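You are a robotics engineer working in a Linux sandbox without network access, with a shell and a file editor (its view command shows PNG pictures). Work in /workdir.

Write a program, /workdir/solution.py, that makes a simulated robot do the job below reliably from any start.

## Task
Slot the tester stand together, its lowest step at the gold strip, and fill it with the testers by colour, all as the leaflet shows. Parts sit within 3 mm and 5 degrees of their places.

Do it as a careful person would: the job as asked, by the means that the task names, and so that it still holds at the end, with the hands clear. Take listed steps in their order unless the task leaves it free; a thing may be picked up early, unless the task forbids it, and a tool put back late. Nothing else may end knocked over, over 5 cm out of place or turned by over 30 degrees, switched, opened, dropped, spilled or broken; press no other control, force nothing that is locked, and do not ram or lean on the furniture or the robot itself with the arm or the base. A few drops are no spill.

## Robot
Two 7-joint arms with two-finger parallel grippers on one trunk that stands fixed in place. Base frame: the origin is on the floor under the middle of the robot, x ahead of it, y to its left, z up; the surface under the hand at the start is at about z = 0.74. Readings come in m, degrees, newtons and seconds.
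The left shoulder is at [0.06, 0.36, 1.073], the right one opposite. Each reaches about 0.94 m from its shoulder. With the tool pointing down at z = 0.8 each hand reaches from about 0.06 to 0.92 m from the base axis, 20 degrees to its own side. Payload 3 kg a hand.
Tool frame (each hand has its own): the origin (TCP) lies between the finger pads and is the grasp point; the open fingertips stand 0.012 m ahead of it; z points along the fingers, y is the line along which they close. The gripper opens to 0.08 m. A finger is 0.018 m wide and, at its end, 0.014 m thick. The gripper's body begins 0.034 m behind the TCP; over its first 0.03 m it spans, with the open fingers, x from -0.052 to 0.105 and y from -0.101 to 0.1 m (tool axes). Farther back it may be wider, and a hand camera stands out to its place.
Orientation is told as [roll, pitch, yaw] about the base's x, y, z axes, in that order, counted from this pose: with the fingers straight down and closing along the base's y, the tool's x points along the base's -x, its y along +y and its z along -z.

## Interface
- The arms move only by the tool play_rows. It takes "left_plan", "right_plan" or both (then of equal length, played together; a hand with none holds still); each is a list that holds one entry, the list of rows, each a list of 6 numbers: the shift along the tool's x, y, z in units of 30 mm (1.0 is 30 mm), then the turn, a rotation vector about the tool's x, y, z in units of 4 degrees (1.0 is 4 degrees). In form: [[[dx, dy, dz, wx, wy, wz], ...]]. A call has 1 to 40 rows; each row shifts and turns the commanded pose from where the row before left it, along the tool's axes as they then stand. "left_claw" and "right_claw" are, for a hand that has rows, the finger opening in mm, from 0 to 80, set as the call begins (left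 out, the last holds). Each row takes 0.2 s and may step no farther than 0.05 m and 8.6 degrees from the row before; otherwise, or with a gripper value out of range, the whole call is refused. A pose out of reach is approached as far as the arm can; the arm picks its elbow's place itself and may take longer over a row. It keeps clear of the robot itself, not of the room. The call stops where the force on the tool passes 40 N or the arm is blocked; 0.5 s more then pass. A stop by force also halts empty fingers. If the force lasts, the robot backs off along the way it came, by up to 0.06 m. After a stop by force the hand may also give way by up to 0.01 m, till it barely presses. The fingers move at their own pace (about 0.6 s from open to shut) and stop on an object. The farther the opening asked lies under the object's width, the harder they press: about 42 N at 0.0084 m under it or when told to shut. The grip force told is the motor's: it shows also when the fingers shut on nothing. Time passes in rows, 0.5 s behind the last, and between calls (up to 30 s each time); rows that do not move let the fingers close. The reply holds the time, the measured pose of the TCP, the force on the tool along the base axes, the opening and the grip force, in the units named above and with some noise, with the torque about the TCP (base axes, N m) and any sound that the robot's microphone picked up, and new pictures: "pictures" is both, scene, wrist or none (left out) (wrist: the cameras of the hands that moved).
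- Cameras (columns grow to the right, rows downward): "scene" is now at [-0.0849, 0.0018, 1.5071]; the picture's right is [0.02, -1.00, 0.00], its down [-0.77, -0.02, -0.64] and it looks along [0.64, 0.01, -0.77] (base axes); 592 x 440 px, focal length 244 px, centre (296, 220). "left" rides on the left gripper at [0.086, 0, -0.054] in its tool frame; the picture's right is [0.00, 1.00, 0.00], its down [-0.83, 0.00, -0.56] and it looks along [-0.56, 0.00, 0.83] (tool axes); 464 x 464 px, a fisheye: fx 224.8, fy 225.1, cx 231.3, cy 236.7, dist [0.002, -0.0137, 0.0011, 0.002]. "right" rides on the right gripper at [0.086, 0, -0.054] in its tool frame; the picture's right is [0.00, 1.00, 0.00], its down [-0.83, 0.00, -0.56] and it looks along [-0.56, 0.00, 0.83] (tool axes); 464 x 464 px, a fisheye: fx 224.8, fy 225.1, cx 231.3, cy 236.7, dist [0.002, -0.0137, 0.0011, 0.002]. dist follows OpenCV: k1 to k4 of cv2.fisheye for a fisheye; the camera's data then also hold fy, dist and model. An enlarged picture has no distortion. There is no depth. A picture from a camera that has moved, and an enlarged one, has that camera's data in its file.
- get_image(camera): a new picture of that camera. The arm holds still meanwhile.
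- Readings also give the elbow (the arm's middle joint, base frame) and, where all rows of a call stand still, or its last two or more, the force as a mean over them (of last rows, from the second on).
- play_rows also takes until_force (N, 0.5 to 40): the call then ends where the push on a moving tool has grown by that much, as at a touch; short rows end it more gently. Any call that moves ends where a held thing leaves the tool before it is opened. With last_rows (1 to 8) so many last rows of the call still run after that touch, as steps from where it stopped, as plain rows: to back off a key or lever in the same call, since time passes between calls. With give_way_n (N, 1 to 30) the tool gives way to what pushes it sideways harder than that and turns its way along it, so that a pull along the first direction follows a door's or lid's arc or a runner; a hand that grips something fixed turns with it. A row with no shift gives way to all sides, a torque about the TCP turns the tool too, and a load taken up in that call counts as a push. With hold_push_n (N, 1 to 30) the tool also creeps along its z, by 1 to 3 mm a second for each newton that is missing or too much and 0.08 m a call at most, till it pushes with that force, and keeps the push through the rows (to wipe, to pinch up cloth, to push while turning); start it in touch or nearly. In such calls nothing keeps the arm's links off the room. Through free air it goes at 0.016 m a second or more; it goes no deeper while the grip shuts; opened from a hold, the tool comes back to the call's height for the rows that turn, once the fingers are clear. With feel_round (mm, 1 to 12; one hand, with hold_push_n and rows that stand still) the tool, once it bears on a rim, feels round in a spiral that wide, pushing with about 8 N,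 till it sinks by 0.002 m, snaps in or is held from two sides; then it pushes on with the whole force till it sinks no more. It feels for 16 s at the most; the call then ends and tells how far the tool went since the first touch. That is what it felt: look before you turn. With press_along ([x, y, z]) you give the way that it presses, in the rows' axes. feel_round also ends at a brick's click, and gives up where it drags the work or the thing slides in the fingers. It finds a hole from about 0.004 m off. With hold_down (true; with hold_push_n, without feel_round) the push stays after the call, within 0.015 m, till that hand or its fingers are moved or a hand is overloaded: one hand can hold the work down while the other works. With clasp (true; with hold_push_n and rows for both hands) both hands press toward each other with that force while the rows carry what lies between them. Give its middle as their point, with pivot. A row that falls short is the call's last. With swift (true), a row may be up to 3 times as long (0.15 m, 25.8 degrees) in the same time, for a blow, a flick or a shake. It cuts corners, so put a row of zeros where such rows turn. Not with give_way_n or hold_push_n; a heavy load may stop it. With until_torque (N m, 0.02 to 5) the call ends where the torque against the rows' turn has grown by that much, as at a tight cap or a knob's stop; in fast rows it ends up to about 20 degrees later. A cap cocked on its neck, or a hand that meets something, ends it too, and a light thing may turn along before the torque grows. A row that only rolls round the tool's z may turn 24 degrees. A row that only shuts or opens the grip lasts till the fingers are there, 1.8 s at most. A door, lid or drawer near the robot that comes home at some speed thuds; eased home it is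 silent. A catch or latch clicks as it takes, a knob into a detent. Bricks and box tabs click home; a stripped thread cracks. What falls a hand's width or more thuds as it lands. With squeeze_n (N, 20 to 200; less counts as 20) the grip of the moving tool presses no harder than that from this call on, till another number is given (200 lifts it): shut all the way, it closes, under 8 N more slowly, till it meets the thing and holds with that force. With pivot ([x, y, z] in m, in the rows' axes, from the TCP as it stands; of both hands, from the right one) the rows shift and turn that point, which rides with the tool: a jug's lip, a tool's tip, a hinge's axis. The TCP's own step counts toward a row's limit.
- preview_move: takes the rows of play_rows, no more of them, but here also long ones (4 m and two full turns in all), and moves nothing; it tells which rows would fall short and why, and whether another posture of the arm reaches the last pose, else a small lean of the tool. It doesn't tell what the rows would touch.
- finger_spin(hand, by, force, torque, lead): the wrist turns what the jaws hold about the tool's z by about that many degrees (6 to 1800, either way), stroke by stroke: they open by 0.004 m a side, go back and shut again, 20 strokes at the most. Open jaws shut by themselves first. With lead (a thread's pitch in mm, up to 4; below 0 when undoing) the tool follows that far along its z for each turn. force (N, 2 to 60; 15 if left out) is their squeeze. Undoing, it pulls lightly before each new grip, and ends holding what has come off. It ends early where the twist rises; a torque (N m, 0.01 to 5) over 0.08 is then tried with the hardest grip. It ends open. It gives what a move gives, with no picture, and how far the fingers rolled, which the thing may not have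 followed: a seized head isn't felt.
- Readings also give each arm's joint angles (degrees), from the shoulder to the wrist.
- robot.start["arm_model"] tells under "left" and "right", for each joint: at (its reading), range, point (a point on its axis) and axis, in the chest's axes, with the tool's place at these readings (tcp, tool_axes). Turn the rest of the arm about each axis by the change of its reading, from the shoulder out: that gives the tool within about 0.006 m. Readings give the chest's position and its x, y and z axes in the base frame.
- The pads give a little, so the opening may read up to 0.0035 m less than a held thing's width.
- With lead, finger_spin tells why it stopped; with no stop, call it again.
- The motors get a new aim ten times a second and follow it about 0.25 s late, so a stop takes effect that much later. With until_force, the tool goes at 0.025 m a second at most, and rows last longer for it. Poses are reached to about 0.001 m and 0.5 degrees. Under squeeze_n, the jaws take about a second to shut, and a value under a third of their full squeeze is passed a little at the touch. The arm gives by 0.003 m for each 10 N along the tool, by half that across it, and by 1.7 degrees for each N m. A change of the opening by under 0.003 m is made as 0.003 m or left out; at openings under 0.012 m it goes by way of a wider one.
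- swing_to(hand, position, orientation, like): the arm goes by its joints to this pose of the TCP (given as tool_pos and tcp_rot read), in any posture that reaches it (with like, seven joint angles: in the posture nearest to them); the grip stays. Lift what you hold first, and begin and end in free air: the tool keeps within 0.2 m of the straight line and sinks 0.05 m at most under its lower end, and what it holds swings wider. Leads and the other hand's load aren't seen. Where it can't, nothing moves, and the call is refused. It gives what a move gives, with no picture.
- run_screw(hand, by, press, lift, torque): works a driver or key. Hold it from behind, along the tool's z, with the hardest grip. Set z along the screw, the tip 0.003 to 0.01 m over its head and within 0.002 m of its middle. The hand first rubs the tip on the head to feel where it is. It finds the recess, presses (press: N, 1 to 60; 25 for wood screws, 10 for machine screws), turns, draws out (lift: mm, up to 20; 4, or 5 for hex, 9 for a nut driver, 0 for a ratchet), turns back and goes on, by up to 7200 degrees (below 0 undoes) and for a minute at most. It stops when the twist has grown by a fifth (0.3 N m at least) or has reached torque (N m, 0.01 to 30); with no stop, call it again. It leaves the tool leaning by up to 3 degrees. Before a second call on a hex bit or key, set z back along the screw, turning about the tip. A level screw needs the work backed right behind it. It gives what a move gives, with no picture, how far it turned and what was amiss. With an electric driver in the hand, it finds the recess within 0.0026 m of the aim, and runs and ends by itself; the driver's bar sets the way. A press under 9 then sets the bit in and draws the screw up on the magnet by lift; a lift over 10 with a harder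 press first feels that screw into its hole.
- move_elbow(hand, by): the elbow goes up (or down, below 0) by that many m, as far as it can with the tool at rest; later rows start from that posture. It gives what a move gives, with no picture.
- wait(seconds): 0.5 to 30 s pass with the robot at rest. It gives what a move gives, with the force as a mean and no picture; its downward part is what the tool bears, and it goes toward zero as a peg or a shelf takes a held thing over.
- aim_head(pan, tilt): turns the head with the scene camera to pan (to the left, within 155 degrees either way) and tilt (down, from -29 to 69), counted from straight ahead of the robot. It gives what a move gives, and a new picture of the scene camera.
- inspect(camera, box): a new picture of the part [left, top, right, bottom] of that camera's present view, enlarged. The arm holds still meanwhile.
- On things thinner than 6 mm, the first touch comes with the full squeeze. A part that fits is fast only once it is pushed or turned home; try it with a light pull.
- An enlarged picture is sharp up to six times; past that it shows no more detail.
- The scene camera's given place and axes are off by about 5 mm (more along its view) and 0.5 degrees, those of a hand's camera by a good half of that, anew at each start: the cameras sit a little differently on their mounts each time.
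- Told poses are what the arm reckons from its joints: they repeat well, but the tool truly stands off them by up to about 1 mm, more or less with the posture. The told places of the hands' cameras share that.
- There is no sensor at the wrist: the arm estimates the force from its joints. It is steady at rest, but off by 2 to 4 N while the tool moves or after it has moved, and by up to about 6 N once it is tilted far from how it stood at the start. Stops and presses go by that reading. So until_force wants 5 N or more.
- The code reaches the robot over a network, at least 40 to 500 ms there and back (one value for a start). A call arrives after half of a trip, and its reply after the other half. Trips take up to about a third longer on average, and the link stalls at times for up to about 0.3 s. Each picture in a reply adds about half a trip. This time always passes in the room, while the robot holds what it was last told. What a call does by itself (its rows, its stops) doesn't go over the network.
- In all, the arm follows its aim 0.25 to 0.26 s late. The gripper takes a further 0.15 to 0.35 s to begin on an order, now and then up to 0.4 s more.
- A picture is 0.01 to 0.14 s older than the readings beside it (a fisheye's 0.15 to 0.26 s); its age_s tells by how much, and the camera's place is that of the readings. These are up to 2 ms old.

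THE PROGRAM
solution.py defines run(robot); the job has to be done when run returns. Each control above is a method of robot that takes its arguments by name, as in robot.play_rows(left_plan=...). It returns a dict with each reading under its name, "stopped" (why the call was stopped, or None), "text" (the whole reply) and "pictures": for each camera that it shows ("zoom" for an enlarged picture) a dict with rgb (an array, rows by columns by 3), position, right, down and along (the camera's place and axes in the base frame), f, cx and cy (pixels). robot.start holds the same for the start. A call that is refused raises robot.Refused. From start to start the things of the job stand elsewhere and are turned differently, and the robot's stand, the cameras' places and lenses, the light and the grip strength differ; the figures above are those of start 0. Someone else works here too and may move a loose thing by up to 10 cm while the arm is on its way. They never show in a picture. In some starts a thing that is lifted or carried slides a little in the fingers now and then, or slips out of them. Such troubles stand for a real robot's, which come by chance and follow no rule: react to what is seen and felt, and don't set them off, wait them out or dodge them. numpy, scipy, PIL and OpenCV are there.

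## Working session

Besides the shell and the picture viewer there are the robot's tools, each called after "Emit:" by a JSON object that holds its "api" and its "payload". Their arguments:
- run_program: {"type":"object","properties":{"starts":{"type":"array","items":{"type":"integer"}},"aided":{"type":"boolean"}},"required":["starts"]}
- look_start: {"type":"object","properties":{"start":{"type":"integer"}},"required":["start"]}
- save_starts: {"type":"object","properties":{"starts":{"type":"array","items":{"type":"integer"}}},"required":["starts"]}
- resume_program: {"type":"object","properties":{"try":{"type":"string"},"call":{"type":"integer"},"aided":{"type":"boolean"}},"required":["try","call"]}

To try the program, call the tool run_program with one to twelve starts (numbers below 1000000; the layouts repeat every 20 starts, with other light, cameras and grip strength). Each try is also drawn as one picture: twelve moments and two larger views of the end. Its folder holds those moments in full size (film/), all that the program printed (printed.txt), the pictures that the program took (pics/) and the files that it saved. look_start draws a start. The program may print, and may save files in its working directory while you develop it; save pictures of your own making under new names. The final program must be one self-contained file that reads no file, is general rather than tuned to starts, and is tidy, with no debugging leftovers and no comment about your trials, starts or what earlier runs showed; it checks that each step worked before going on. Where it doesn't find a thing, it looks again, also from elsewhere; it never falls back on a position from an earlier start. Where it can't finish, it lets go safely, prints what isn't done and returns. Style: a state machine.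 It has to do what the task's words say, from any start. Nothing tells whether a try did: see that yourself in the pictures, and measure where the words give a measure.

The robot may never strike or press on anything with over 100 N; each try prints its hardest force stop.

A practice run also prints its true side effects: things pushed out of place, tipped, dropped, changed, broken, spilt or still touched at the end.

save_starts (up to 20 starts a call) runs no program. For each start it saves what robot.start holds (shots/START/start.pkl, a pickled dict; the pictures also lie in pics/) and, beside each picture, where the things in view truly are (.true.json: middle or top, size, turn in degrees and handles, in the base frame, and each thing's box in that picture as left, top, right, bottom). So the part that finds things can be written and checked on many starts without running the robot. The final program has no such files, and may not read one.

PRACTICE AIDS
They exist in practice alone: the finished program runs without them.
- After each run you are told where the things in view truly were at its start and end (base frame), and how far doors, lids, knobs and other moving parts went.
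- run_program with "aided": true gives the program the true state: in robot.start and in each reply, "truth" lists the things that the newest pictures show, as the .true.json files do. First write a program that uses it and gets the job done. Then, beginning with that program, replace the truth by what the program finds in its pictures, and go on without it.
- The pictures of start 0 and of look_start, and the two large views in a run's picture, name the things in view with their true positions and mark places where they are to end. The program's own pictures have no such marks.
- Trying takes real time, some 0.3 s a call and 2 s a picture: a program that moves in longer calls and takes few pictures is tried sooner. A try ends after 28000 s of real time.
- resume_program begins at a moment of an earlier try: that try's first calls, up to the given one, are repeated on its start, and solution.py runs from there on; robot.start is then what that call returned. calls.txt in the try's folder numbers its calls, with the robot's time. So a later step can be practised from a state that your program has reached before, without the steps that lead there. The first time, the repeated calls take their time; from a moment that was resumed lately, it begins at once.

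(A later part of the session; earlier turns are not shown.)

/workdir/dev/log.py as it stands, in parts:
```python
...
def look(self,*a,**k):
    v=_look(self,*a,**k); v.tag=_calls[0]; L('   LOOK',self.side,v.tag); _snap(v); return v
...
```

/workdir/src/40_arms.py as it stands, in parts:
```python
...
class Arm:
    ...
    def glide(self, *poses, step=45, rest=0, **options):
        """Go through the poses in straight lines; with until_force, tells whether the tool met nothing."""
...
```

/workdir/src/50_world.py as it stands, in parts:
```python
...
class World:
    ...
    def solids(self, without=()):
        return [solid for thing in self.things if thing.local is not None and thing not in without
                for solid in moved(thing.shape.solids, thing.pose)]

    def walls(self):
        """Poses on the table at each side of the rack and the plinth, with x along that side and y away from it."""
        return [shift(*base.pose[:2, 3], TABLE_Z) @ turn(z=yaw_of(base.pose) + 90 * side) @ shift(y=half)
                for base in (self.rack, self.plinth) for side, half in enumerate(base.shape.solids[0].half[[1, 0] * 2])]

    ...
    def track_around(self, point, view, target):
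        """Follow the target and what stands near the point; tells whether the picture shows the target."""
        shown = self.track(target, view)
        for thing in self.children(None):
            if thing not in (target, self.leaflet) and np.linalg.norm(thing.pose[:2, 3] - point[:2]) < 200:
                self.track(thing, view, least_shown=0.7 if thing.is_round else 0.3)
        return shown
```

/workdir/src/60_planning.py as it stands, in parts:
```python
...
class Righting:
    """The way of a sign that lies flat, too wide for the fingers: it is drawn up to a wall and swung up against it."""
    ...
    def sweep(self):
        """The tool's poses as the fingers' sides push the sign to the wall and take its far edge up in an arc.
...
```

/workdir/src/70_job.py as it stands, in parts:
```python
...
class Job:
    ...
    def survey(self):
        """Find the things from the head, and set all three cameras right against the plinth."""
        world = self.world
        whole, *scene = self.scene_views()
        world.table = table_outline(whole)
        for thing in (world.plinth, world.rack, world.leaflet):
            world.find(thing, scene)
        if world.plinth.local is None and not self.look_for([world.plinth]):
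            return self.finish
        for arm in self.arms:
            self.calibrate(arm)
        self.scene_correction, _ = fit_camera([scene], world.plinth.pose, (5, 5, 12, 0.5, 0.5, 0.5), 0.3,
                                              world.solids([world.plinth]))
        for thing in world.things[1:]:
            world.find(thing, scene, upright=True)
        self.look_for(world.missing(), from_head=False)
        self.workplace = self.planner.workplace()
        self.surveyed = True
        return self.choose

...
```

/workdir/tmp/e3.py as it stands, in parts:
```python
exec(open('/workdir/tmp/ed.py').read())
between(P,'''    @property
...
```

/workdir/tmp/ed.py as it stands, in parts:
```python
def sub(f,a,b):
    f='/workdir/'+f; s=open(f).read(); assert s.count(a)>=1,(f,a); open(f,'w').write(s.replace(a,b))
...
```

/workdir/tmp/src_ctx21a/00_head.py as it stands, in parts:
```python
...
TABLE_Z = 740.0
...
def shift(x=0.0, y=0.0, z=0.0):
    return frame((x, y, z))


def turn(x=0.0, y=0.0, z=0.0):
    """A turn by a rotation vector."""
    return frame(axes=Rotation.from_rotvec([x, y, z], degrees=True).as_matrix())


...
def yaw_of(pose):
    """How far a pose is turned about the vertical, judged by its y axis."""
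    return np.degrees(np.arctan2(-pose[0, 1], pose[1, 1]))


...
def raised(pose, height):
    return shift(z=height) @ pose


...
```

```bash
cd /workdir && diff -u tmp/src_ctx21a/60_planning.py src/60_planning.py; diff -u tmp/src_ctx21a/70_job.py src/70_job.py
```

```text
--- tmp/src_ctx21a/60_planning.py	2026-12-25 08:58:46.716177741 +0000
+++ src/60_planning.py	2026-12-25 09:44:50.140545975 +0000
@@ -35,6 +35,78 @@
         return (arm is self.arm) * (1 + (grip is self.grip and abs(yaw - self.turn) < 40))
 
 
+@dataclass
+class Righting:
+    """The way of a sign that lies flat, too wide for the fingers: it is drawn up to a wall and swung up against it."""
+    sign: Thing
+    arm: Arm
+    wall: np.ndarray
+    turn: float  # of the hand
+    OPENING = 50
+
+    @property
+    def middle(self):
+        return apply(self.sign.pose, (0, 0, 55))
+
+    @property
+    def way(self):
+        """The shift (x, y) and the turn that lay the sign along the wall, a little off it."""
+        skew = (yaw_of(self.wall) - yaw_of(self.sign.pose @ turn(z=90)) + 180) % 180 - 90
+        return np.r_[(apply(self.wall, (0, 69, 0)) - self.middle)[:2], skew]
+
+    @property
+    def is_ready(self):
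+        return self.middle[2] < TABLE_Z + 6 and (np.abs(self.way) < (18, 18, 6)).all()
+
+    @property
+    def slide(self):
+        """Level poses of the middle of the sign's upper face along its way."""
+        start, yaw = self.middle + (0, 0, 3), yaw_of(self.wall) - self.way[2]
+        ways = np.linspace(0, 1, 8)[:, None] * np.r_[self.way, TABLE_Z + 6 - start[2]]
+        return np.array([shift(*start + (x, y, z)) @ turn(z=yaw + skew) for x, y, skew, z in ways])
+
+    @property
+    def presses(self):
+        """The tool's poses with its fingertips on that face."""
+        return self.slide @ tool_pose((0, 0, 12), self.turn + 90)
+
+    @property
+    def sweep(self):
+        """The tool's poses as the fingers' sides push the sign to the wall and take its far edge up in an arc.
+
+        The arc creeps toward the wall, which gives way. Once the sign leans on the fingers, they turn about a corner
+        of one pad, so that the other passes over the edge, and go down to their grip.
+        """
+        side, angles = np.cos(np.radians(self.turn)), np.arange(0, 71, 5)
+        arc = np.c_[108 * np.cos(np.radians(angles)) - np.minimum(angles / 5, 9),
+                    np.clip(108 * np.sin(np.radians(angles)), 1, 96)]
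+        stations = [(*corner, 90, 0) for corner in [(150, 1), *arc]]
+        stations += [(*arc[-1], yaw, tilt) for yaw, tilt in ((90, 22), (60, 22), (30, 22), (0, 22), (0, 0))]
+        tool = tool_pose((9 * side, -self.OPENING / 2, 12), self.turn)
+        poses = [shift(-side * self.OPENING / 2, y, z) @ turn(z=side * yaw) @ turn(x=-tilt) @ tool
+                 for y, z, yaw, tilt in stations]
+        return self.wall @ np.array([*poses, shift(y=-10) @ turn(z=self.turn) @ self.sign.grips[0].tool])
+
+    @property
+    def grip(self):
+        """The grip in which the sweep ends."""
+        return self.sign.grips[int(self.sign.pose[:3, 2] @ self.wall[:3, 1] < 0)]
+
+    @property
+    def tools(self):
+        return self.sweep if self.is_ready else np.concatenate([self.presses[[0, -1]], self.sweep])
+
+    @property
+    def covered(self):
+        """For each pose along its way, points that the sign covers, a little over the table."""
+        return spread(slab(-125, 125, -55, 55, 0, 10), self.slide) * (1, 1, 0) + (0, 0, TABLE_Z + 12)
+
+    @property
+    def space(self):
+        """Points that the sign and the hand pass through."""
+        return np.concatenate([*self.covered, *spread(hand_skin(self.OPENING), self.tools[::3])])
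+
+
 class Planner:
     def __init__(self, world, arms):
         self.world, self.arms = world, arms
@@ -226,11 +298,31 @@
                 return arms[arm], hooks[hook]
         return None, None
 
+    def rate_righting(self, righting, ignoring=()):
+        """How well the flat sign can be stood up in that way; far below 0 where it can't."""
+        solids, covered = self.world.solids([righting.sign, *ignoring]), righting.covered
+        touched = (clearance(covered[..., None, :], solids) < 5).sum(1)  # it may slide off things, but not onto them
+        if touched[-1] or touched.max() > touched[0] + 3 or not self.world.on_table(covered[-1, ::20], 0):
+            return RULED_OUT
+        merit = self.rate(righting.arm, righting.tools[::2], righting.OPENING, solids).min()
+        return merit + 2 * righting.is_ready - np.linalg.norm(righting.way) / 80
+
+    def plan_righting(self, arms, ignoring=()):
+        """The best way to stand up the flat sign, or None."""
+        sign = self.world.sign
+        rightings = [Righting(sign, arm, wall @ shift(along), yaw) for wall in self.world.walls()
+                     for along in (0, 30, -30, 60, -60, 90, -90) for arm in arms for yaw in (0, 180)]
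+        merits = [self.rate_righting(righting, ignoring) for righting in rightings]
+        return rightings[np.argmax(merits)] if max(merits) > RULED_OUT / 2 else None
+
     def meeting(self, part):
         """The pose at which a hand offers a part to the other one, such that their forearms don't cross."""
         outward, grip = part.parent.outward, part.grip
         yaw = 90 if not grip.lying else 30 if grip.tool[1, 3] * outward > 0 else 70
-        attitude = turn(z=180) @ turn(x=-outward * 90) if part in self.world.shelves else turn(z=-outward * yaw)
+        attitude = turn(z=-outward * yaw)
+        if self.world.is_held_bottom_up(part):  # its top points at the other hand; the sign hangs on end
+            on_end = turn(z=-outward * 90) @ shift(x=40) if part is self.world.sign else np.eye(4)
+            attitude = turn(z=180) @ turn(x=-outward * 90) @ on_end
         return shift(470, 0, 1020 if grip.lying else 960) @ attitude @ inverse(part.local)
 
     def viewpoint(self, arm, point, yaw, height):
--- tmp/src_ctx21a/70_job.py	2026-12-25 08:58:46.716082131 +0000
+++ src/70_job.py	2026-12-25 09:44:50.148393230 +0000
@@ -5,6 +5,7 @@
 
 MOST_STEPS = 120    # for the whole job
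 DRAG_PUSH = 16      # N on the plinth while it is drawn over the table
+SIGN_PUSH = 11      # and on the sign
 SEARCH_SPOTS = ((400, -480), (400, 480), (640, -520), (640, 520), (400, -170), (400, 170), (720, -170), (720, 170))
 SEARCH_HEIGHT = 270
 HOME_WITHIN = 4.0   # how far over its seat a thing may be let go
@@ -24,6 +25,7 @@
         self.scene_correction = np.eye(4)
         self.plan = None
         self.workplace = None  # where the plinth is to be drawn
+        self.righting = None   # how the sign is to be stood up, if it has fallen flat
         self.surveyed = False
         self.doubted = []      # the testers that were looked at again after the stand was filled
         self.steps = 0
@@ -78,6 +80,8 @@
             way = planner.plinth_way(self.workplace, planner.plan_drag(self.workplace, free)[1])
             return self.take if self.clear(way, 12, world.loose_testers(), free) else self.draw_plinth
         if thing in (world.brace, sign) and sign.parent not in self.arms:  # in the rack, it bars the way to the brace
+            if 45 < tilt_of(sign.pose) < 135:
+                return self.choose_for_flat_sign(free)
             self.plan = planner.plan(sign, free, [])
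             return self.take if self.plan else self.failed(thing)
         self.plan = planner.plan_seating(thing, free)
@@ -102,6 +106,15 @@
         reach = planner.plan(thing, free, [], ignoring=others)
         return self.take if reach and self.clear(planner.hand_space(reach), 30, others, free) else self.choose
 
+    def choose_for_flat_sign(self, free):
+        """Plan to stand the sign up, or first to set aside a tester that is in the way of that."""
+        testers = self.world.loose_testers()
+        roomy = self.planner.plan_righting(free, testers)
+        if roomy and self.clear(roomy.space, 12, testers, free):
+            return self.take
+        self.righting = self.planner.plan_righting(free)
+        return self.right_sign if self.righting else self.failed(self.world.sign)
+
     def choose_for_held(self, thing, seating):
         """Plan where a thing that is in the fingers goes."""
         planner = self.planner
@@ -166,12 +179,36 @@
         if shown and distance(raised(plinth.pose @ hook, 110), hover) < 10:
             arm.glide(raised(plinth.pose @ hook, 12), step=25, rest=1)
             arm.glide(raised(plinth.pose @ hook, -3), until_force=8)
-            arm.drag((self.workplace - plinth.pose)[:2, 3], DRAG_PUSH)
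+            arm.drag((self.workplace - plinth.pose)[:3, 3] * (1, 1, 0), DRAG_PUSH)
             plinth.set(shift(*(arm.pose - plinth.pose @ hook)[:2, 3]) @ plinth.pose)
             world.track(plinth, arm.look(raised(arm.aim, 100)))
         self.workplace = self.planner.workplace()
         return self.choose
 
+    def right_sign(self):
+        """Draw the flat sign up to the side of the rack or the plinth or, once it lies there, swing it upright."""
+        world, righting = self.world, self.righting
+        arm, sign = righting.arm, righting.sign
+        hover, middle = raised(righting.tools[0], 130), righting.middle
+        sign.failures += 1
+        self.park(self.other(arm))
+        self.travel(arm, hover)
+        shown = world.track_around(middle, arm.look(hover, opening=righting.OPENING), sign)
+        if shown and self.planner.rate_righting(righting) < RULED_OUT / 2:
+            return self.choose
+        if shown:
+            arm.glide(raised(righting.tools[0], 130), raised(righting.tools[0], 15), step=25, rest=1)
+            if not righting.is_ready:
+                arm.glide(raised(righting.presses[0], -6), until_force=8)
+                arm.drag(righting.way, SIGN_PUSH)
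+            elif arm.glide(righting.sweep[0], until_force=8):
+                arm.glide(*righting.sweep[1:], step=5)
+                self.shut_on(sign, arm, righting.grip, arm.pose @ inverse(righting.grip.tool))
+        if sign.parent is not arm:
+            sign.forget()
+        world.track_around(middle, arm.look(raised(arm.aim, 100), step=15), world.rack)
+        return self.choose
+
     def take(self):
         """Look at the thing from close above, grip it and lift it."""
         world, plan = self.world, self.plan
@@ -355,7 +392,7 @@
     def hover_over(self, plan):
         """The pose over the grip at which the fingertips are well above the thing and any tester."""
         thing = plan.thing
-        if thing in self.world.shelves and thing.parent in self.arms:  # it is passed on sideways
+        if self.world.is_held_bottom_up(thing):  # it is passed on sideways
             return plan.pick @ shift(z=-60)
         post = 40 * (thing.shape is CHEEK and not thing.is_lying)  # the fingers go down beside it
         top = max(apply(thing.pose, thing.shape.skin)[:, 2].max() - post, TABLE_Z + 90)
@@ -363,18 +400,23 @@
 
     def grasp(self, plan):
         """Go down from the hover and shut the fingers; tells whether they hold the thing."""
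-        arm, grip, hover = plan.arm, plan.grip, self.hover_over(plan)
-        up = np.array([0, 0, 1]) if grip.lying else plan.thing.pose[:3, 2]
+        arm, thing, grip, hover = plan.arm, plan.thing, plan.grip, self.hover_over(plan)
+        up = np.array([0, 0, 1]) if grip.lying else thing.pose[:3, 2]
         arm.glide(hover, shift(*up * min(36, distance(hover, plan.pick))) @ plan.pick, step=25)
         arm.glide(plan.pick, until_force=10)
-        if distance(arm.pose, plan.pick) < 4:
-            if arm.set_fingers(0) and abs(arm.gap + 0.8 - grip.width) < 2.5:
-                plan.thing.hold(arm, grip, plan.thing.pose @ turn(z=plan.turn))
-                return True
-            arm.set_fingers(grip.opening)
+        if distance(arm.pose, plan.pick) < 4 and self.shut_on(thing, arm, grip, thing.pose @ turn(z=plan.turn)):
+            return True
         arm.glide(hover)
         return False
 
+    def shut_on(self, thing, arm, grip, pose):
+        """Shut the fingers on a thing at that pose; tells whether they hold it, and opens them again if not."""
+        if arm.set_fingers(0) and abs(arm.gap + 0.8 - grip.width) < 2.5:
+            thing.hold(arm, grip, pose)
+            return True
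+        arm.set_fingers(grip.opening)
+        return False
+
     def let_go(self, plan, goal):
         """Lower the held thing till it stands on the table, open the fingers and back away."""
         arm, thing = plan.arm, plan.thing
```

```bash
cd /workdir && cat src/40_arms.py && diff -u tmp/src_ctx21a/50_world.py src/50_world.py; diff -u tmp/src_ctx21a/10_shapes.py src/10_shapes.py; cat dev/resume.sh dev/till_brace.py dev/exp_flip3.py
```

```text
# ---------------------------------------------------------------------------------------------------
# Driving the robot
# ---------------------------------------------------------------------------------------------------

class Stopped(Exception):
    """A move that should have been free met something, or lost what it carried."""


class Link:
    """The robot's controls, and its latest readings."""

    def __init__(self, robot):
        self.robot, self.reply = robot, robot.start

    def call(self, control, **arguments):
        self.reply = getattr(self.robot, control)(**arguments)
        return self.reply

    def close_up(self, camera, whole, points, hand=()):
        """The part of a camera's whole view that shows the points, enlarged."""
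        pixels = np.clip(whole.pixels(points), 0, whole.size)
        reply = self.robot.inspect(camera=camera, box=[int(value) for value in (*pixels.min(0), *pixels.max(0))])
        return View(reply["pictures"]["zoom"], inverse(whole.told) @ whole.pose, hand)


class Arm:
    """One arm: its readings, its moves, its camera and what it holds."""

    def __init__(self, link, side):
        start = link.robot.start
        chest = frame(np.array(start["chest position"]) * 1000, np.array(start["chest axes"]).T)
        self.link, self.side, self.outward = link, side, 1 if side == "left" else -1
        self.chain = Chain(start["arm_model"][side], chest)
        self.aim = self.pose
        self.camera_correction = np.eye(4)

    def reading(self, name):
        return np.array(self.link.reply[f"{self.side}_{name}"], float)

    @property
    def pose(self):
        axes = Rotation.from_euler("xyz", self.reading("tcp_rot"), degrees=True).as_matrix()
        return frame(self.reading("tool_pos") * 1000, axes) @ DOWN

    @property
    def joints(self):
        return self.reading("joint angles")

    @property
    def gap(self):
        return float(self.reading("finger_gap")) * 1000

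    @property
    def is_empty(self):
        """Whether the fingers have shut on nothing."""
        return self.gap < 2

    @property
    def solids(self):
        """The hand and the forearm."""
        limbs = [Solid(frame(middle), np.full(3, 50.0)) for middle in self.chain.limbs(self.joints[None])[0]]
        return moved(fingers(self.gap) + PALM + CAMERA_AND_WRIST, self.pose) + limbs

    def play(self, rows, opening=None, **options):
        """Play rows of changes in mm and degrees; tells whether they ran to their end."""
        if opening is not None:
            options[f"{self.side}_claw"] = float(opening)
        rows = (np.array(rows) / (30, 30, 30, 4, 4, 4)).tolist()
        return not self.link.call("play_rows", **{f"{self.side}_plan": [rows]}, **options)["stopped"]

    def glide(self, *poses, step=45, rest=0, **options):
        """Go through the poses in straight lines; with until_force, tells whether the tool met nothing."""
        rows, here = [], self.aim
        for pose in poses:
            change = change_of(inverse(here) @ pose)
            count = int(max(np.linalg.norm(change[:3]) / step, np.linalg.norm(change[3:]) / 8)) + 1
            stations = [nudge(change * k / count) for k in range(count + 1)]
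            rows += [change_of(inverse(a) @ b) for a, b in zip(stations, stations[1:])]
            here = pose
        rows += [np.zeros(6)] * rest
        through = all(self.play(rows[k:k + 40], **options) for k in range(0, len(rows), 40))
        self.note_arrival(here)
        if not through and "until_force" not in options:
            raise Stopped(self.link.reply["stopped"])
        return through

    def set_fingers(self, opening):
        """Open or shut the fingers; tells whether they got there without a stop."""
        through = self.play([np.zeros(6)], opening)
        self.aim = self.aim if through else self.pose
        return through

    def feel_for_pocket(self):
        """Push down lightly and feel round till the held thing sinks in."""
        self.play([np.zeros(6)] * 3, hold_push_n=10, feel_round=3, press_along=(-self.aim[2, :3]).tolist())
        self.aim = self.pose

    def drag(self, way, push):
        """Press the fingertips on what they touch, and draw it along the way (x, y, turn) in short steps."""
        goal, turned = np.r_[self.pose[:2, 3], 0] + way, 0
        for _ in range(int(np.linalg.norm(way) / 8) + 12):
            force, left = self.reading("contact_force")[2], goal - (*self.pose[:2, 3], turned)
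            if left @ unit(way) < 3:
                break
            x, y, yaw = unit(left) * min(np.linalg.norm(left), 8) * (force > 0.7 * push)
            step = np.array([(x, y, np.clip((force - push) / 3.5, -5, 2)), (0, 0, yaw)])
            row = (step @ self.aim[:3, :3]).ravel() / 3
            self.aim, turned = self.aim @ np.linalg.matrix_power(nudge(row), 3), turned + yaw
            if not self.play([row] * 3):
                raise Stopped(self.link.reply["stopped"])
        self.glide(raised(self.pose, 3), raised(self.pose, 20), step=6)

    def swing(self, poses, joints):
        """Go by the joints to the last of the poses, in free air; through them in rows if the robot finds no way."""
        end = poses[-1]
        angles = Rotation.from_matrix((end @ inverse(DOWN))[:3, :3]).as_euler("xyz", degrees=True)
        try:
            self.link.call("swing_to", hand=self.side, position=(end[:3, 3] / 1000).tolist(),
                           orientation=angles.tolist(), like=np.array(joints).tolist())
            self.note_arrival(end)
        except self.link.robot.Refused:
            self.glide(*poses)
        if self.link.reply["stopped"] or distance(self.pose, end) > 10:
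            raise Stopped(self.link.reply["stopped"])

    def note_arrival(self, pose):
        """Rows go on from the pose last commanded, unless the tool was kept from it."""
        miss = change_of(inverse(pose) @ self.pose)
        self.aim = pose if np.linalg.norm(miss[:3]) < 1.5 and np.linalg.norm(miss[3:]) < 0.8 else self.pose

    def look(self, *poses, **options):
        """Go through the poses, come to rest and take a picture."""
        self.glide(*poses, rest=2, pictures="wrist", **options)
        return View(self.link.reply["pictures"][self.side], self.camera_correction,
                    moved(fingers(self.gap) + PALM, self.pose))
--- tmp/src_ctx21a/50_world.py	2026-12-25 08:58:46.716060741 +0000
+++ src/50_world.py	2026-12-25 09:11:38.919212283 +0000
@@ -124,6 +124,12 @@
     return grips + [Grip(tool, 40, 54, lying=True) for tool in by_edges]
 
 
+def sign_grips():
+    """By its faces from above, either way up."""
+    tool = tool_pose((-55, 0, 89), 0, 20)
+    return [Grip(tool, 6, 24), Grip(shift(z=110) @ turn(y=180) @ tool, 6, 24, lying=True)]
+
+
 def shelf_grips(webs):
     """By the web between two pockets; bottom up, by its edges."""
     grips = [Grip(tool_pose((x, 0, 17.2), 90), 26.5, 35, abs(x) / 100) for x in webs]
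@@ -139,8 +145,8 @@
                    for side, x in (("left", -CHEEK_X), ("right", CHEEK_X)))
     brace = Thing("cross brace", BRACE, grips=brace_grips(), turns=(0, 180), seat=shift(0, 10, 12),
                   depth=40, bite=16, supports=cheeks)
-    sign = Thing("header sign", SIGN, grips=[Grip(tool_pose((-55, 0, 89), 0, 20), 6, 24)], turns=(0, 180),
-                 seat=shift(0, 92, 99), depth=36, bite=10, supports=cheeks)
+    sign = Thing("header sign", SIGN, grips=sign_grips(), turns=(0, 180), seat=shift(0, 92, 99),
+                 depth=36, bite=10, supports=cheeks)
     shelves = []
     for name, (middle, height) in zip(("pot shelf", "middle shelf", "top shelf"), STEPS):
         shape, webs = (POT_SHELF, (-32, 32)) if name == "pot shelf" else (BOTTLE_SHELF, (0, -50, 50))
@@ -211,6 +217,9 @@
     def held(self):
         return [thing for thing in self.things if isinstance(thing.parent, Arm)]
 
+    def is_held_bottom_up(self, part):
+        return part in self.held() and part.grip.lying and part in (*self.shelves, self.sign)
+
     def note_losses(self):
         """Forget what has left the fingers, and a part that was found again but can't be got at."""
         for thing in self.held():
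@@ -231,6 +240,11 @@
         return [solid for thing in self.things if thing.local is not None and thing not in without
                 for solid in moved(thing.shape.solids, thing.pose)]
 
+    def walls(self):
+        """Poses on the table at each side of the rack and the plinth, with x along that side and y away from it."""
+        return [shift(*base.pose[:2, 3], TABLE_Z) @ turn(z=yaw_of(base.pose) + 90 * side) @ shift(y=half)
+                for base in (self.rack, self.plinth) for side, half in enumerate(base.shape.solids[0].half[[1, 0] * 2])]
+
     def on_table(self, points, margin):
         return all(cv2.pointPolygonTest(self.table, (float(x), float(y)), True) > margin for x, y, *_ in points)
 
#!/bin/bash
# usage: resume.sh runs/NNN_startS CALL [extra dev files]  -> builds a solution.py that goes on from that 'choose'
cd /workdir; python3 -c "import sys;print('RESUME=%r'%open('$1/job_%03d.pkl'%$2,'rb').read())" > tmp/resume_state.py; shift; shift; dev/build.sh dev/log.py tmp/resume_state.py "$@"
_waiting=World.waiting
def waiting(self):
    w=_waiting(self)
    return [] if self.brace.parent is self.plinth else w
World.waiting=waiting
Job.review=lambda self:None
MOST_FAILURES=5
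def dev_setup(J):
    def exp():
        W=J.world; r=J.planner.plan_righting([J.right]); arm=r.arm; wall=[r.wall]; last=[None]
        def tell(tag):
            rep=J.link.call('play_rows',right_plan=[[[0]*6]*2],pictures='both')
            T=rep['truth']['things'] if isinstance(rep['truth'],dict) else rep['truth']
            t=[x for x in T if 'sign' in x['name'] or 'brace' in x['name']]
            c=[apply(inverse(wall[0]),np.array(x.get('centre',x.get('middle')))*1000) for x in t]; last[0]=c
            print(tag,'tcp',(inverse(wall[0])@arm.pose)[:3,3],'F',arm.reading('contact_force'),c); return c[-1][2]
        def tip(a,h): return shift(0,108*np.cos(np.radians(a))-np.interp(a,(0,45,90),(0,9,12)),107.5*np.sin(np.radians(a))+h*np.cos(np.radians(a)))
        variants={
         'side':(lambda a: tip(a,0.7)@tool_pose((0,9,12),90),50),
         'follow':(lambda a: tip(a,3)@turn(x=-8+min(a,22))@tool_pose((0,-30,12),r.turn),60),
         'sidefollow':(lambda a: tip(a,0.7)@turn(x=min(a,30))@tool_pose((0,9,12),90),50)}
        for name in VARIANTS:
            f,op=variants[name]; print(name)
            start=wall[0]@shift(y=25)@f(0)
            J.travel(arm,raised(start,130)); arm.look(raised(start,130),opening=op)
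            arm.glide(raised(start,15),step=25,rest=1); arm.glide(start,until_force=8); prev=-3
            for k in (12,24,36,51,69,90):
                arm.glide(*[wall[0]@f(a) for a in range(prev+3,k+1,3)],step=10); prev=k
                if tell(k)<5: break
            arm.glide(raised(arm.aim,10),step=4); arm.glide(raised(arm.aim,80))
            if tell('free')>30: return None
            wall[0]=wall[0]@shift(y=last[0][0][1]+69.7)
        return None
    J.survey=exp
VARIANTS=['side','follow','sidefollow']
```

```bash
cd /workdir && cat > tmp/e1.py <<'EOF'
exec(open('/workdir/tmp/ed.py').read())
sub(W,'''    def walls(self):
        """Poses on the table at each side of the rack and the plinth, with x along that side and y away from it."""
        return [shift(*base.pose[:2, 3], TABLE_Z) @ turn(z=yaw_of(base.pose) + 90 * side) @ shift(y=half)
                for base in (self.rack, self.plinth) for side, half in enumerate(base.shape.solids[0].half[[1, 0] * 2])]

''','')
sub(P,'''    wall: np.ndarray
    turn: float  # of the hand
    OPENING = 50

''','''    base: Thing   # the rack or the plinth
    side: int     # of the base, in quarter turns
    along: float  # that side
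    turn: float   # of the hand
    OPENING = 50

    @property
    def wall(self):
        """A pose on the table at the side of the base, with x along that side and y away from it."""
        pose, half = self.base.pose, self.base.shape.solids[0].half[1 - self.side % 2]
        return shift(*pose[:2, 3], TABLE_Z) @ turn(z=yaw_of(pose) + 90 * self.side) @ shift(self.along, half)

''')
sub(P,'''        rightings = [Righting(sign, arm, wall @ shift(along), yaw) for wall in self.world.walls()
                     for along in (0, 30, -30, 60, -60, 90, -90) for arm in arms for yaw in (0, 180)]
''','''        rightings = [Righting(world.sign, arm, base, side, along, yaw) for base in (world.rack, world.plinth)
                     for side in range(4) for along in (0, 30, -30, 60, -60, 90, -90) for arm in arms for yaw in (0, 180)]
''')
sub(P,'''        sign = self.world.sign
        rightings''','''        world = self.world
        rightings''')
sub(P,"108 * np.cos(np.radians(angles)) - np.minimum(angles / 5, 9),","108 * np.cos(np.radians(angles)) - np.minimum(3 + angles / 5, 12),")
sub(P,"shift(y=-10) @ turn(z=self.turn)","shift(y=-11) @ turn(z=self.turn)")
sub(J,'''                arm.glide(*righting.sweep[1:], step=5)
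''','''                arm.glide(righting.sweep[1], step=5, rest=2)
                arm.glide(*righting.sweep[2:], step=4)
''')
sub(J,"world.track_around(middle, arm.look(raised(arm.aim, 100), step=15), world.rack)","world.track_around(middle, arm.look(raised(arm.aim, 100), step=15), righting.base)")
EOF
python3 tmp/e1.py; grep -n "MOST_FAILURES" src/*.py; grep -n "def track_around" -A32 src/50_world.py; ls runs/069_start4/*.pkl runs/070_start4/*.pkl runs/069_start7/*.pkl runs/069_start0/*.pkl runs/069_start6/*.pkl; cat dev/drop5.py; cat dev/log.py | head -120
```

```text
src/50_world.py:16:MOST_FAILURES = 12   # for one thing
src/50_world.py:210:        return [thing for thing in self.unseated() if not (thing.is_round and thing.failures >= MOST_FAILURES)]
src/70_job.py:69:        if self.steps > MOST_STEPS or any(thing.failures >= MOST_FAILURES for thing in waiting):
src/70_job.py:156:            thing.failures += MOST_FAILURES // 3
src/70_job.py:171:        if not arm or plinth.failures > MOST_FAILURES:
427:    def track_around(self, point, view, target):
428-        """Follow the target and what stands near the point; tells whether the picture shows the target."""
429-        shown = self.track(target, view)
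430-        for thing in self.children(None):
431-            if thing not in (target, self.leaflet) and np.linalg.norm(thing.pose[:2, 3] - point[:2]) < 200:
432-                self.track(thing, view, least_shown=0.7 if thing.is_round else 0.3)
433-        return shown
runs/069_start0/job_020.pkl
runs/069_start0/job_045.pkl
runs/069_start0/job_071.pkl
runs/069_start0/job_082.pkl
runs/069_start0/job_091.pkl
runs/069_start0/st_008.pkl
runs/069_start0/st_010.pkl
runs/069_start0/st_012.pkl
runs/069_start0/st_016.pkl
runs/069_start0/st_018.pkl
runs/069_start0/st_020.pkl
runs/069_start0/st_022.pkl
runs/069_start0/st_029.pkl
runs/069_start0/st_034.pkl
runs/069_start0/st_039.pkl
runs/069_start0/st_043.pkl
runs/069_start0/st_048.pkl
runs/069_start0/st_055.pkl
runs/069_start0/st_060.pkl
runs/069_start0/st_065.pkl
runs/069_start0/st_069.pkl
runs/069_start0/st_074.pkl
runs/069_start0/st_086.pkl
runs/069_start0/st_088.pkl
runs/069_start4/job_020.pkl
runs/069_start4/job_046.pkl
runs/069_start4/job_072.pkl
runs/069_start4/job_083.pkl
runs/069_start4/job_092.pkl
runs/069_start4/st_008.pkl
runs/069_start4/st_010.pkl
runs/069_start4/st_012.pkl
runs/069_start4/st_016.pkl
runs/069_start4/st_018.pkl
runs/069_start4/st_020.pkl
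runs/069_start4/st_023.pkl
runs/069_start4/st_030.pkl
runs/069_start4/st_031.pkl
runs/069_start4/st_035.pkl
runs/069_start4/st_036.pkl
runs/069_start4/st_040.pkl
runs/069_start4/st_041.pkl
runs/069_start4/st_044.pkl
runs/069_start4/st_045.pkl
runs/069_start4/st_049.pkl
runs/069_start4/st_056.pkl
runs/069_start4/st_057.pkl
runs/069_start4/st_061.pkl
runs/069_start4/st_062.pkl
runs/069_start4/st_066.pkl
runs/069_start4/st_067.pkl
runs/069_start4/st_070.pkl
runs/069_start4/st_071.pkl
runs/069_start4/st_075.pkl
runs/069_start4/st_087.pkl
runs/069_start4/st_089.pkl
runs/069_start6/job_020.pkl
runs/069_start6/job_035.pkl
runs/069_start6/job_062.pkl
runs/069_start6/job_088.pkl
runs/069_start6/job_099.pkl
runs/069_start6/job_108.pkl
runs/069_start6/st_008.pkl
runs/069_start6/st_010.pkl
runs/069_start6/st_012.pkl
runs/069_start6/st_016.pkl
runs/069_start6/st_018.pkl
runs/069_start6/st_020.pkl
runs/069_start6/st_024.pkl
runs/069_start6/st_035.pkl
runs/069_start6/st_039.pkl
runs/069_start6/st_046.pkl
runs/069_start6/st_051.pkl
runs/069_start6/st_056.pkl
runs/069_start6/st_060.pkl
runs/069_start6/st_065.pkl
runs/069_start6/st_072.pkl
runs/069_start6/st_077.pkl
runs/069_start6/st_082.pkl
runs/069_start6/st_086.pkl
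runs/069_start6/st_091.pkl
runs/069_start6/st_103.pkl
runs/069_start6/st_105.pkl
runs/069_start7/job_021.pkl
runs/069_start7/job_034.pkl
runs/069_start7/job_052.pkl
runs/069_start7/job_079.pkl
runs/069_start7/job_105.pkl
runs/069_start7/job_116.pkl
runs/069_start7/job_125.pkl
runs/069_start7/st_008.pkl
runs/069_start7/st_010.pkl
runs/069_start7/st_012.pkl
runs/069_start7/st_017.pkl
runs/069_start7/st_019.pkl
runs/069_start7/st_021.pkl
runs/069_start7/st_023.pkl
runs/069_start7/st_030.pkl
runs/069_start7/st_037.pkl
runs/069_start7/st_052.pkl
runs/069_start7/st_056.pkl
runs/069_start7/st_063.pkl
runs/069_start7/st_064.pkl
runs/069_start7/st_068.pkl
runs/069_start7/st_069.pkl
runs/069_start7/st_073.pkl
runs/069_start7/st_074.pkl
runs/069_start7/st_077.pkl
runs/069_start7/st_078.pkl
runs/069_start7/st_082.pkl
runs/069_start7/st_089.pkl
runs/069_start7/st_090.pkl
runs/069_start7/st_094.pkl
runs/069_start7/st_095.pkl
runs/069_start7/st_099.pkl
runs/069_start7/st_100.pkl
runs/069_start7/st_103.pkl
runs/069_start7/st_104.pkl
runs/069_start7/st_108.pkl
runs/069_start7/st_120.pkl
runs/069_start7/st_122.pkl
runs/070_start4/job_092.pkl
runs/070_start4/job_111.pkl
runs/070_start4/job_120.pkl
runs/070_start4/job_127.pkl
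runs/070_start4/job_136.pkl
runs/070_start4/job_143.pkl
runs/070_start4/job_152.pkl
runs/070_start4/job_159.pkl
runs/070_start4/job_168.pkl
runs/070_start4/job_175.pkl
runs/070_start4/job_184.pkl
runs/070_start4/job_191.pkl
runs/070_start4/job_200.pkl
runs/070_start4/job_207.pkl
runs/070_start4/job_216.pkl
runs/070_start4/job_223.pkl
runs/070_start4/job_232.pkl
runs/070_start4/job_239.pkl
runs/070_start4/job_248.pkl
runs/070_start4/job_255.pkl
runs/070_start4/job_264.pkl
runs/070_start4/job_271.pkl
runs/070_start4/job_280.pkl
runs/070_start4/job_287.pkl
runs/070_start4/st_094.pkl
runs/070_start4/st_111.pkl
runs/070_start4/st_115.pkl
runs/070_start4/st_117.pkl
runs/070_start4/st_122.pkl
runs/070_start4/st_127.pkl
runs/070_start4/st_131.pkl
runs/070_start4/st_133.pkl
runs/070_start4/st_138.pkl
runs/070_start4/st_143.pkl
runs/070_start4/st_147.pkl
runs/070_start4/st_149.pkl
runs/070_start4/st_154.pkl
runs/070_start4/st_159.pkl
runs/070_start4/st_163.pkl
runs/070_start4/st_165.pkl
runs/070_start4/st_170.pkl
runs/070_start4/st_175.pkl
runs/070_start4/st_179.pkl
runs/070_start4/st_181.pkl
runs/070_start4/st_186.pkl
runs/070_start4/st_191.pkl
runs/070_start4/st_195.pkl
runs/070_start4/st_197.pkl
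runs/070_start4/st_202.pkl
runs/070_start4/st_207.pkl
runs/070_start4/st_211.pkl
runs/070_start4/st_213.pkl
runs/070_start4/st_218.pkl
runs/070_start4/st_223.pkl
runs/070_start4/st_227.pkl
runs/070_start4/st_229.pkl
runs/070_start4/st_234.pkl
runs/070_start4/st_239.pkl
runs/070_start4/st_243.pkl
runs/070_start4/st_245.pkl
runs/070_start4/st_250.pkl
runs/070_start4/st_255.pkl
runs/070_start4/st_259.pkl
runs/070_start4/st_261.pkl
runs/070_start4/st_266.pkl
runs/070_start4/st_271.pkl
runs/070_start4/st_275.pkl
runs/070_start4/st_277.pkl
runs/070_start4/st_282.pkl
runs/070_start4/st_287.pkl

# DEV: let the sign go while it is lifted
def dev_setup(J):
    seed=int(abs(J.left.pose[0,3]*100+J.right.pose[1,3]*1000+J.head_eye[0]*1e4))
    rng=np.random.default_rng(seed); W=J.world
    target=W.sign
    height=float(rng.choice([10,35,60,100])); off=rng.normal(size=2)*(4,6); take=J.take; done=[]
    def dropping():
        nxt=take()
        if J.plan.thing is target and target.parent is J.plan.arm and not done and target.lost_at is None:
            done.append(1); arm=J.plan.arm; L('DROP',target.name,height); print('DROP',target.name,height)
            arm.glide(shift(*off,height)@arm.aim@turn(x=rng.normal()*1.5,z=rng.normal()*2))
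            try: arm.glide(raised(arm.aim,120),opening=arm.gap+4)
            except Stopped: pass
            arm.aim=arm.pose; arm.set_fingers(0)
            raise Stopped('dev')
        return nxt
    J.take=dropping


# ===================== DEV LOGGING (not part of the final program) =====================
import time as _time, pickle as _pickle, traceback as _tb
_log=open('log.txt','w'); _J=[None]; _n=[0]; _fits=[]; _calls=[0]
np.set_printoptions(precision=1,suppress=True,linewidth=200)
def L(*a):
    t=_J[0].link.reply['time_s'] if _J[0] else 0
    print('%5.1f #%d'%(t,_calls[0]),*a,file=_log,flush=True)
def _six(p): return np.r_[p[:3,3],yaw_of(p)]
_NAMES={id(v):k for k,v in list(globals().items()) if isinstance(v,Shape)}
_fit_pose=fit_pose
def fit_pose(shape,views,pose,prior,blockers=(),pivot=np.eye(4),jumps=2):
    f=_fit_pose(shape,views,pose,prior,blockers,pivot,jumps)
    if hasattr(views[0],'tag'):
      L('      fit',_NAMES.get(id(shape),'group%d'%len(shape.solids)),'pr',prior[0],'d',change_of(inverse(pose@pivot)@f.pose@pivot),'q %.2f'%f.quality,f.count,'%.1f'%f.shown)
      for v in views:
        if not hasattr(v,'ov'): v.ov=cv2.resize((v.rgb[...,::-1]*255).astype(np.uint8),None,fx=2,fy=2,interpolation=cv2.INTER_CUBIC)
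        P,_=shape.edges(apply(inverse(f.pose),v.eye)); P=apply(f.pose,P); ok=np.ones(len(P),bool)
        for s in list(blockers)+v.hand: ok&=~s.hides(v.eye,P+unit(v.eye-P),-0.2)
        for u in (v.pixels(P[ok])+0.5)*2-0.5:
            if 0<=u[0]<v.ov.shape[1]-1 and 0<=u[1]<v.ov.shape[0]-1: v.ov[int(u[1]+.5),int(u[0]+.5)]=(0,255,0) if f.quality>0.5 else (0,0,255)
        _dirty[v.tag]=v
    return f
_dirty={}
def _flush():
    for k,v in _dirty.items(): cv2.imwrite('ov_%03d.jpg'%k,v.ov,[1,88])
    _dirty.clear()
_look=Arm.look
def look(self,*a,**k):
    v=_look(self,*a,**k); v.tag=_calls[0]; L('   LOOK',self.side,v.tag); _snap(v); return v
Arm.look=look
def _snap(v):
    J=_J[0]; W=J.world
    st={'things':[(t.name,None if t.local is None else t.pose,getattr(t.parent,'name',getattr(t.parent,'side',None))) for t in W.things],
        'corr':{a.side:a.camera_correction for a in J.arms},'scene':J.scene_correction,'tools':{a.side:(a.pose,a.gap,a.joints) for a in J.arms},
        'truth':J.link.reply.get('truth')}
    _pickle.dump(st,open('st_%03d.pkl'%_calls[0],'wb'))
_call=Link.call
def call(self,control,**a):
    _flush(); _calls[0]+=1
    try: r=_call(self,control,**a)
    except Exception as e: L('   REFUSED',control,e); raise
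    side=a.get('hand') or ('left' if 'left_plan' in a else 'right')
    if control not in('aim_head','wait'):
        opt={k:v for k,v in a.items() if k in('until_force','hold_push_n','feel_round','left_claw','right_claw')}
        extra=[l for l in r['text'].split('\n') if not l.startswith(('time_s','left_','right_','chest','head pan','stopped in')) and l.strip() and 'joints allow' not in l]
        L('   ',control[:5],side[0],len(a.get(side+'_plan',[[]])[0]),opt or '',np.array(r[side+'_tool_pos'])*1000,np.array(r[side+'_tcp_rot']),'F',np.array(r[side+'_contact_force']),'gap %.1f'%(r[side+'_finger_gap']*1000),('STOP '+r['stopped'].split('; the commanded')[0].split('): ')[-1][:90]) if r['stopped'] else '',' | '.join(extra)[:200])
    return r
Link.call=call
_close=Link.close_up
def close_up(self,camera,*a):
    _calls[0]+=1; v=_close(self,camera,*a)
    if len(a)>2: v.tag=_calls[0]; L('   SIDE',camera,v.tag,'f %.0f'%v.focal[0])
    return v
Link.close_up=close_up
_find=World.find
def find(self,thing,views,near=None,**k):
    r=_find(self,thing,views,near,**k)
    if thing.looks is not None: L('   find',thing.name,r,_six(thing.pose) if r else '','LYING' if r and thing.is_lying else '','near' if near is not None else '')
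    return r
World.find=find
_fb=World.find_dropped
def find_dropped(self,b,*a):
    r=_fb(self,b,*a); L('   DROPPED',b.name,r,change_of(b.pose) if r else ''); return r
World.find_dropped=find_dropped
_slide=Job.slide_in
def slide_in(self,plan,goal):
    home=goal@inverse(plan.thing.local); _miss[0]=-1
    r=_slide(self,plan,goal); L('   SLIDE',plan.thing.name,plan.arm.side[0],r<=HOME_WITHIN,'end-home',plan.arm.pose[:3,3]-home[:3,3],'miss %.1f'%_miss[0],'fails',plan.thing.failures); return r
_miss=[0]; _tmiss=Thing.height_over
def miss(self,a,b): _miss[0]=_tmiss(self,a,b); return _miss[0]
Thing.height_over=miss
_seated=World.measure_seated
def measure_seated(self,thing,views,seat):
    r=_seated(self,thing,views,seat); L('   SEATED',thing.name,'q %.2f'%r.quality,'h %.1f'%_tmiss(thing,r.pose,seat)); return r
World.measure_seated=measure_seated
_hold=World.measure_hold
def measure_hold(self,thing,view,*a):
    g=thing.grasped; r=_hold(self,thing,view,*a)
    if thing.local is not None and thing.grasped is not g: L('   SLID',thing.name,change_of(thing.grasped@inverse(g)))
    if not r: L('   HOLD False',thing.name)
    return r
World.measure_hold=measure_hold
Job.slide_in=slide_in
def _pname(p): return getattr(p,'name',getattr(p,'side',None))
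def _save(J):
    st={'things':{t.name:(t.local,_pname(t.parent),t.failures) for t in J.world.things},'corr':[a.camera_correction for a in J.arms],
        'aim':[a.aim for a in J.arms],'scene':J.scene_correction,'table':J.world.table,'workplace':J.workplace,'calls':_calls[0],
        'lost':{t.name:(t.lost_at,next((i for i,g in enumerate(t.grips) if g is t.grip),None)) for t in J.world.things},
        'start':{k:J.link.robot.start[k] for k in('arm_model','chest position','chest axes')}}
    _pickle.dump(st,open('job_%03d.pkl'%_calls[0],'wb'))
def _restore(robot,st):
    robot.start.update(st['start']); robot.start['pictures']=robot.aim_head(pan=0,tilt=50)['pictures']; st['table']=st['table'].reshape(-1,2); J=Job(robot); P={_pname(x):x for x in J.world.things+J.arms}; P[None]=None
    for n,(l,p,f) in st['things'].items(): P[n].local,P[n].parent,P[n].grasped,P[n].grip=l,P[p],l,(P[n].grips or [None])[0]
    for n,(l,g) in st.get('lost',{}).items(): P[n].lost_at,P[n].grip=l,None if g is None else P[n].grips[g]
    for a,c,m in zip(J.arms,st['corr'],st['aim']): a.camera_correction,a.aim=c,m
    J.scene_correction,J.world.table,J.workplace=st['scene'],st['table'],st['workplace']; _calls[0]=st['calls']
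    J.survey=J.choose; J.surveyed=True
    return J
def _wrap(name):
    f=getattr(Job,name)
    def g(self,*a,**k):
        p=self.plan; t=_time.process_time()
        L('STATE',name,*((p.thing.name,p.arm.side,'turn',p.turn,'grip',[i for i,x in enumerate(p.thing.grips) if x is p.grip],'seating',p.seating) if p and name in('take','put') else [getattr(x,'name','') for x in a[:1]]))
        if name=='choose': _save(self)
        r=f(self,*a,**k); _flush()
        if name=='survey': L('workplace',None if self.workplace is None else _six(self.workplace))
        return r
    setattr(Job,name,g)
_fc=fit_camera
def fit_camera(*a):
    c,f=_fc(*a); L('   camera',change_of(c),_six(f.pose),'q %.2f'%f.quality); return c,f
for _s in ('recover','set_aside','look_for','report','survey','choose','take','put','check','hand_over','finish','failed','search','draw_plinth','review','relocate','lost','lay_down','shove','right_sign','choose_for_flat_sign'):
    if hasattr(Job,_s): _wrap(_s)
def run(robot):
    _J[0]=_restore(robot,_pickle.loads(RESUME)) if 'RESUME' in globals() else Job(robot)
    if 'dev_setup' in globals(): dev_setup(_J[0])
    try: _J[0].run()
    except BaseException: L(_tb.format_exc()); raise
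```

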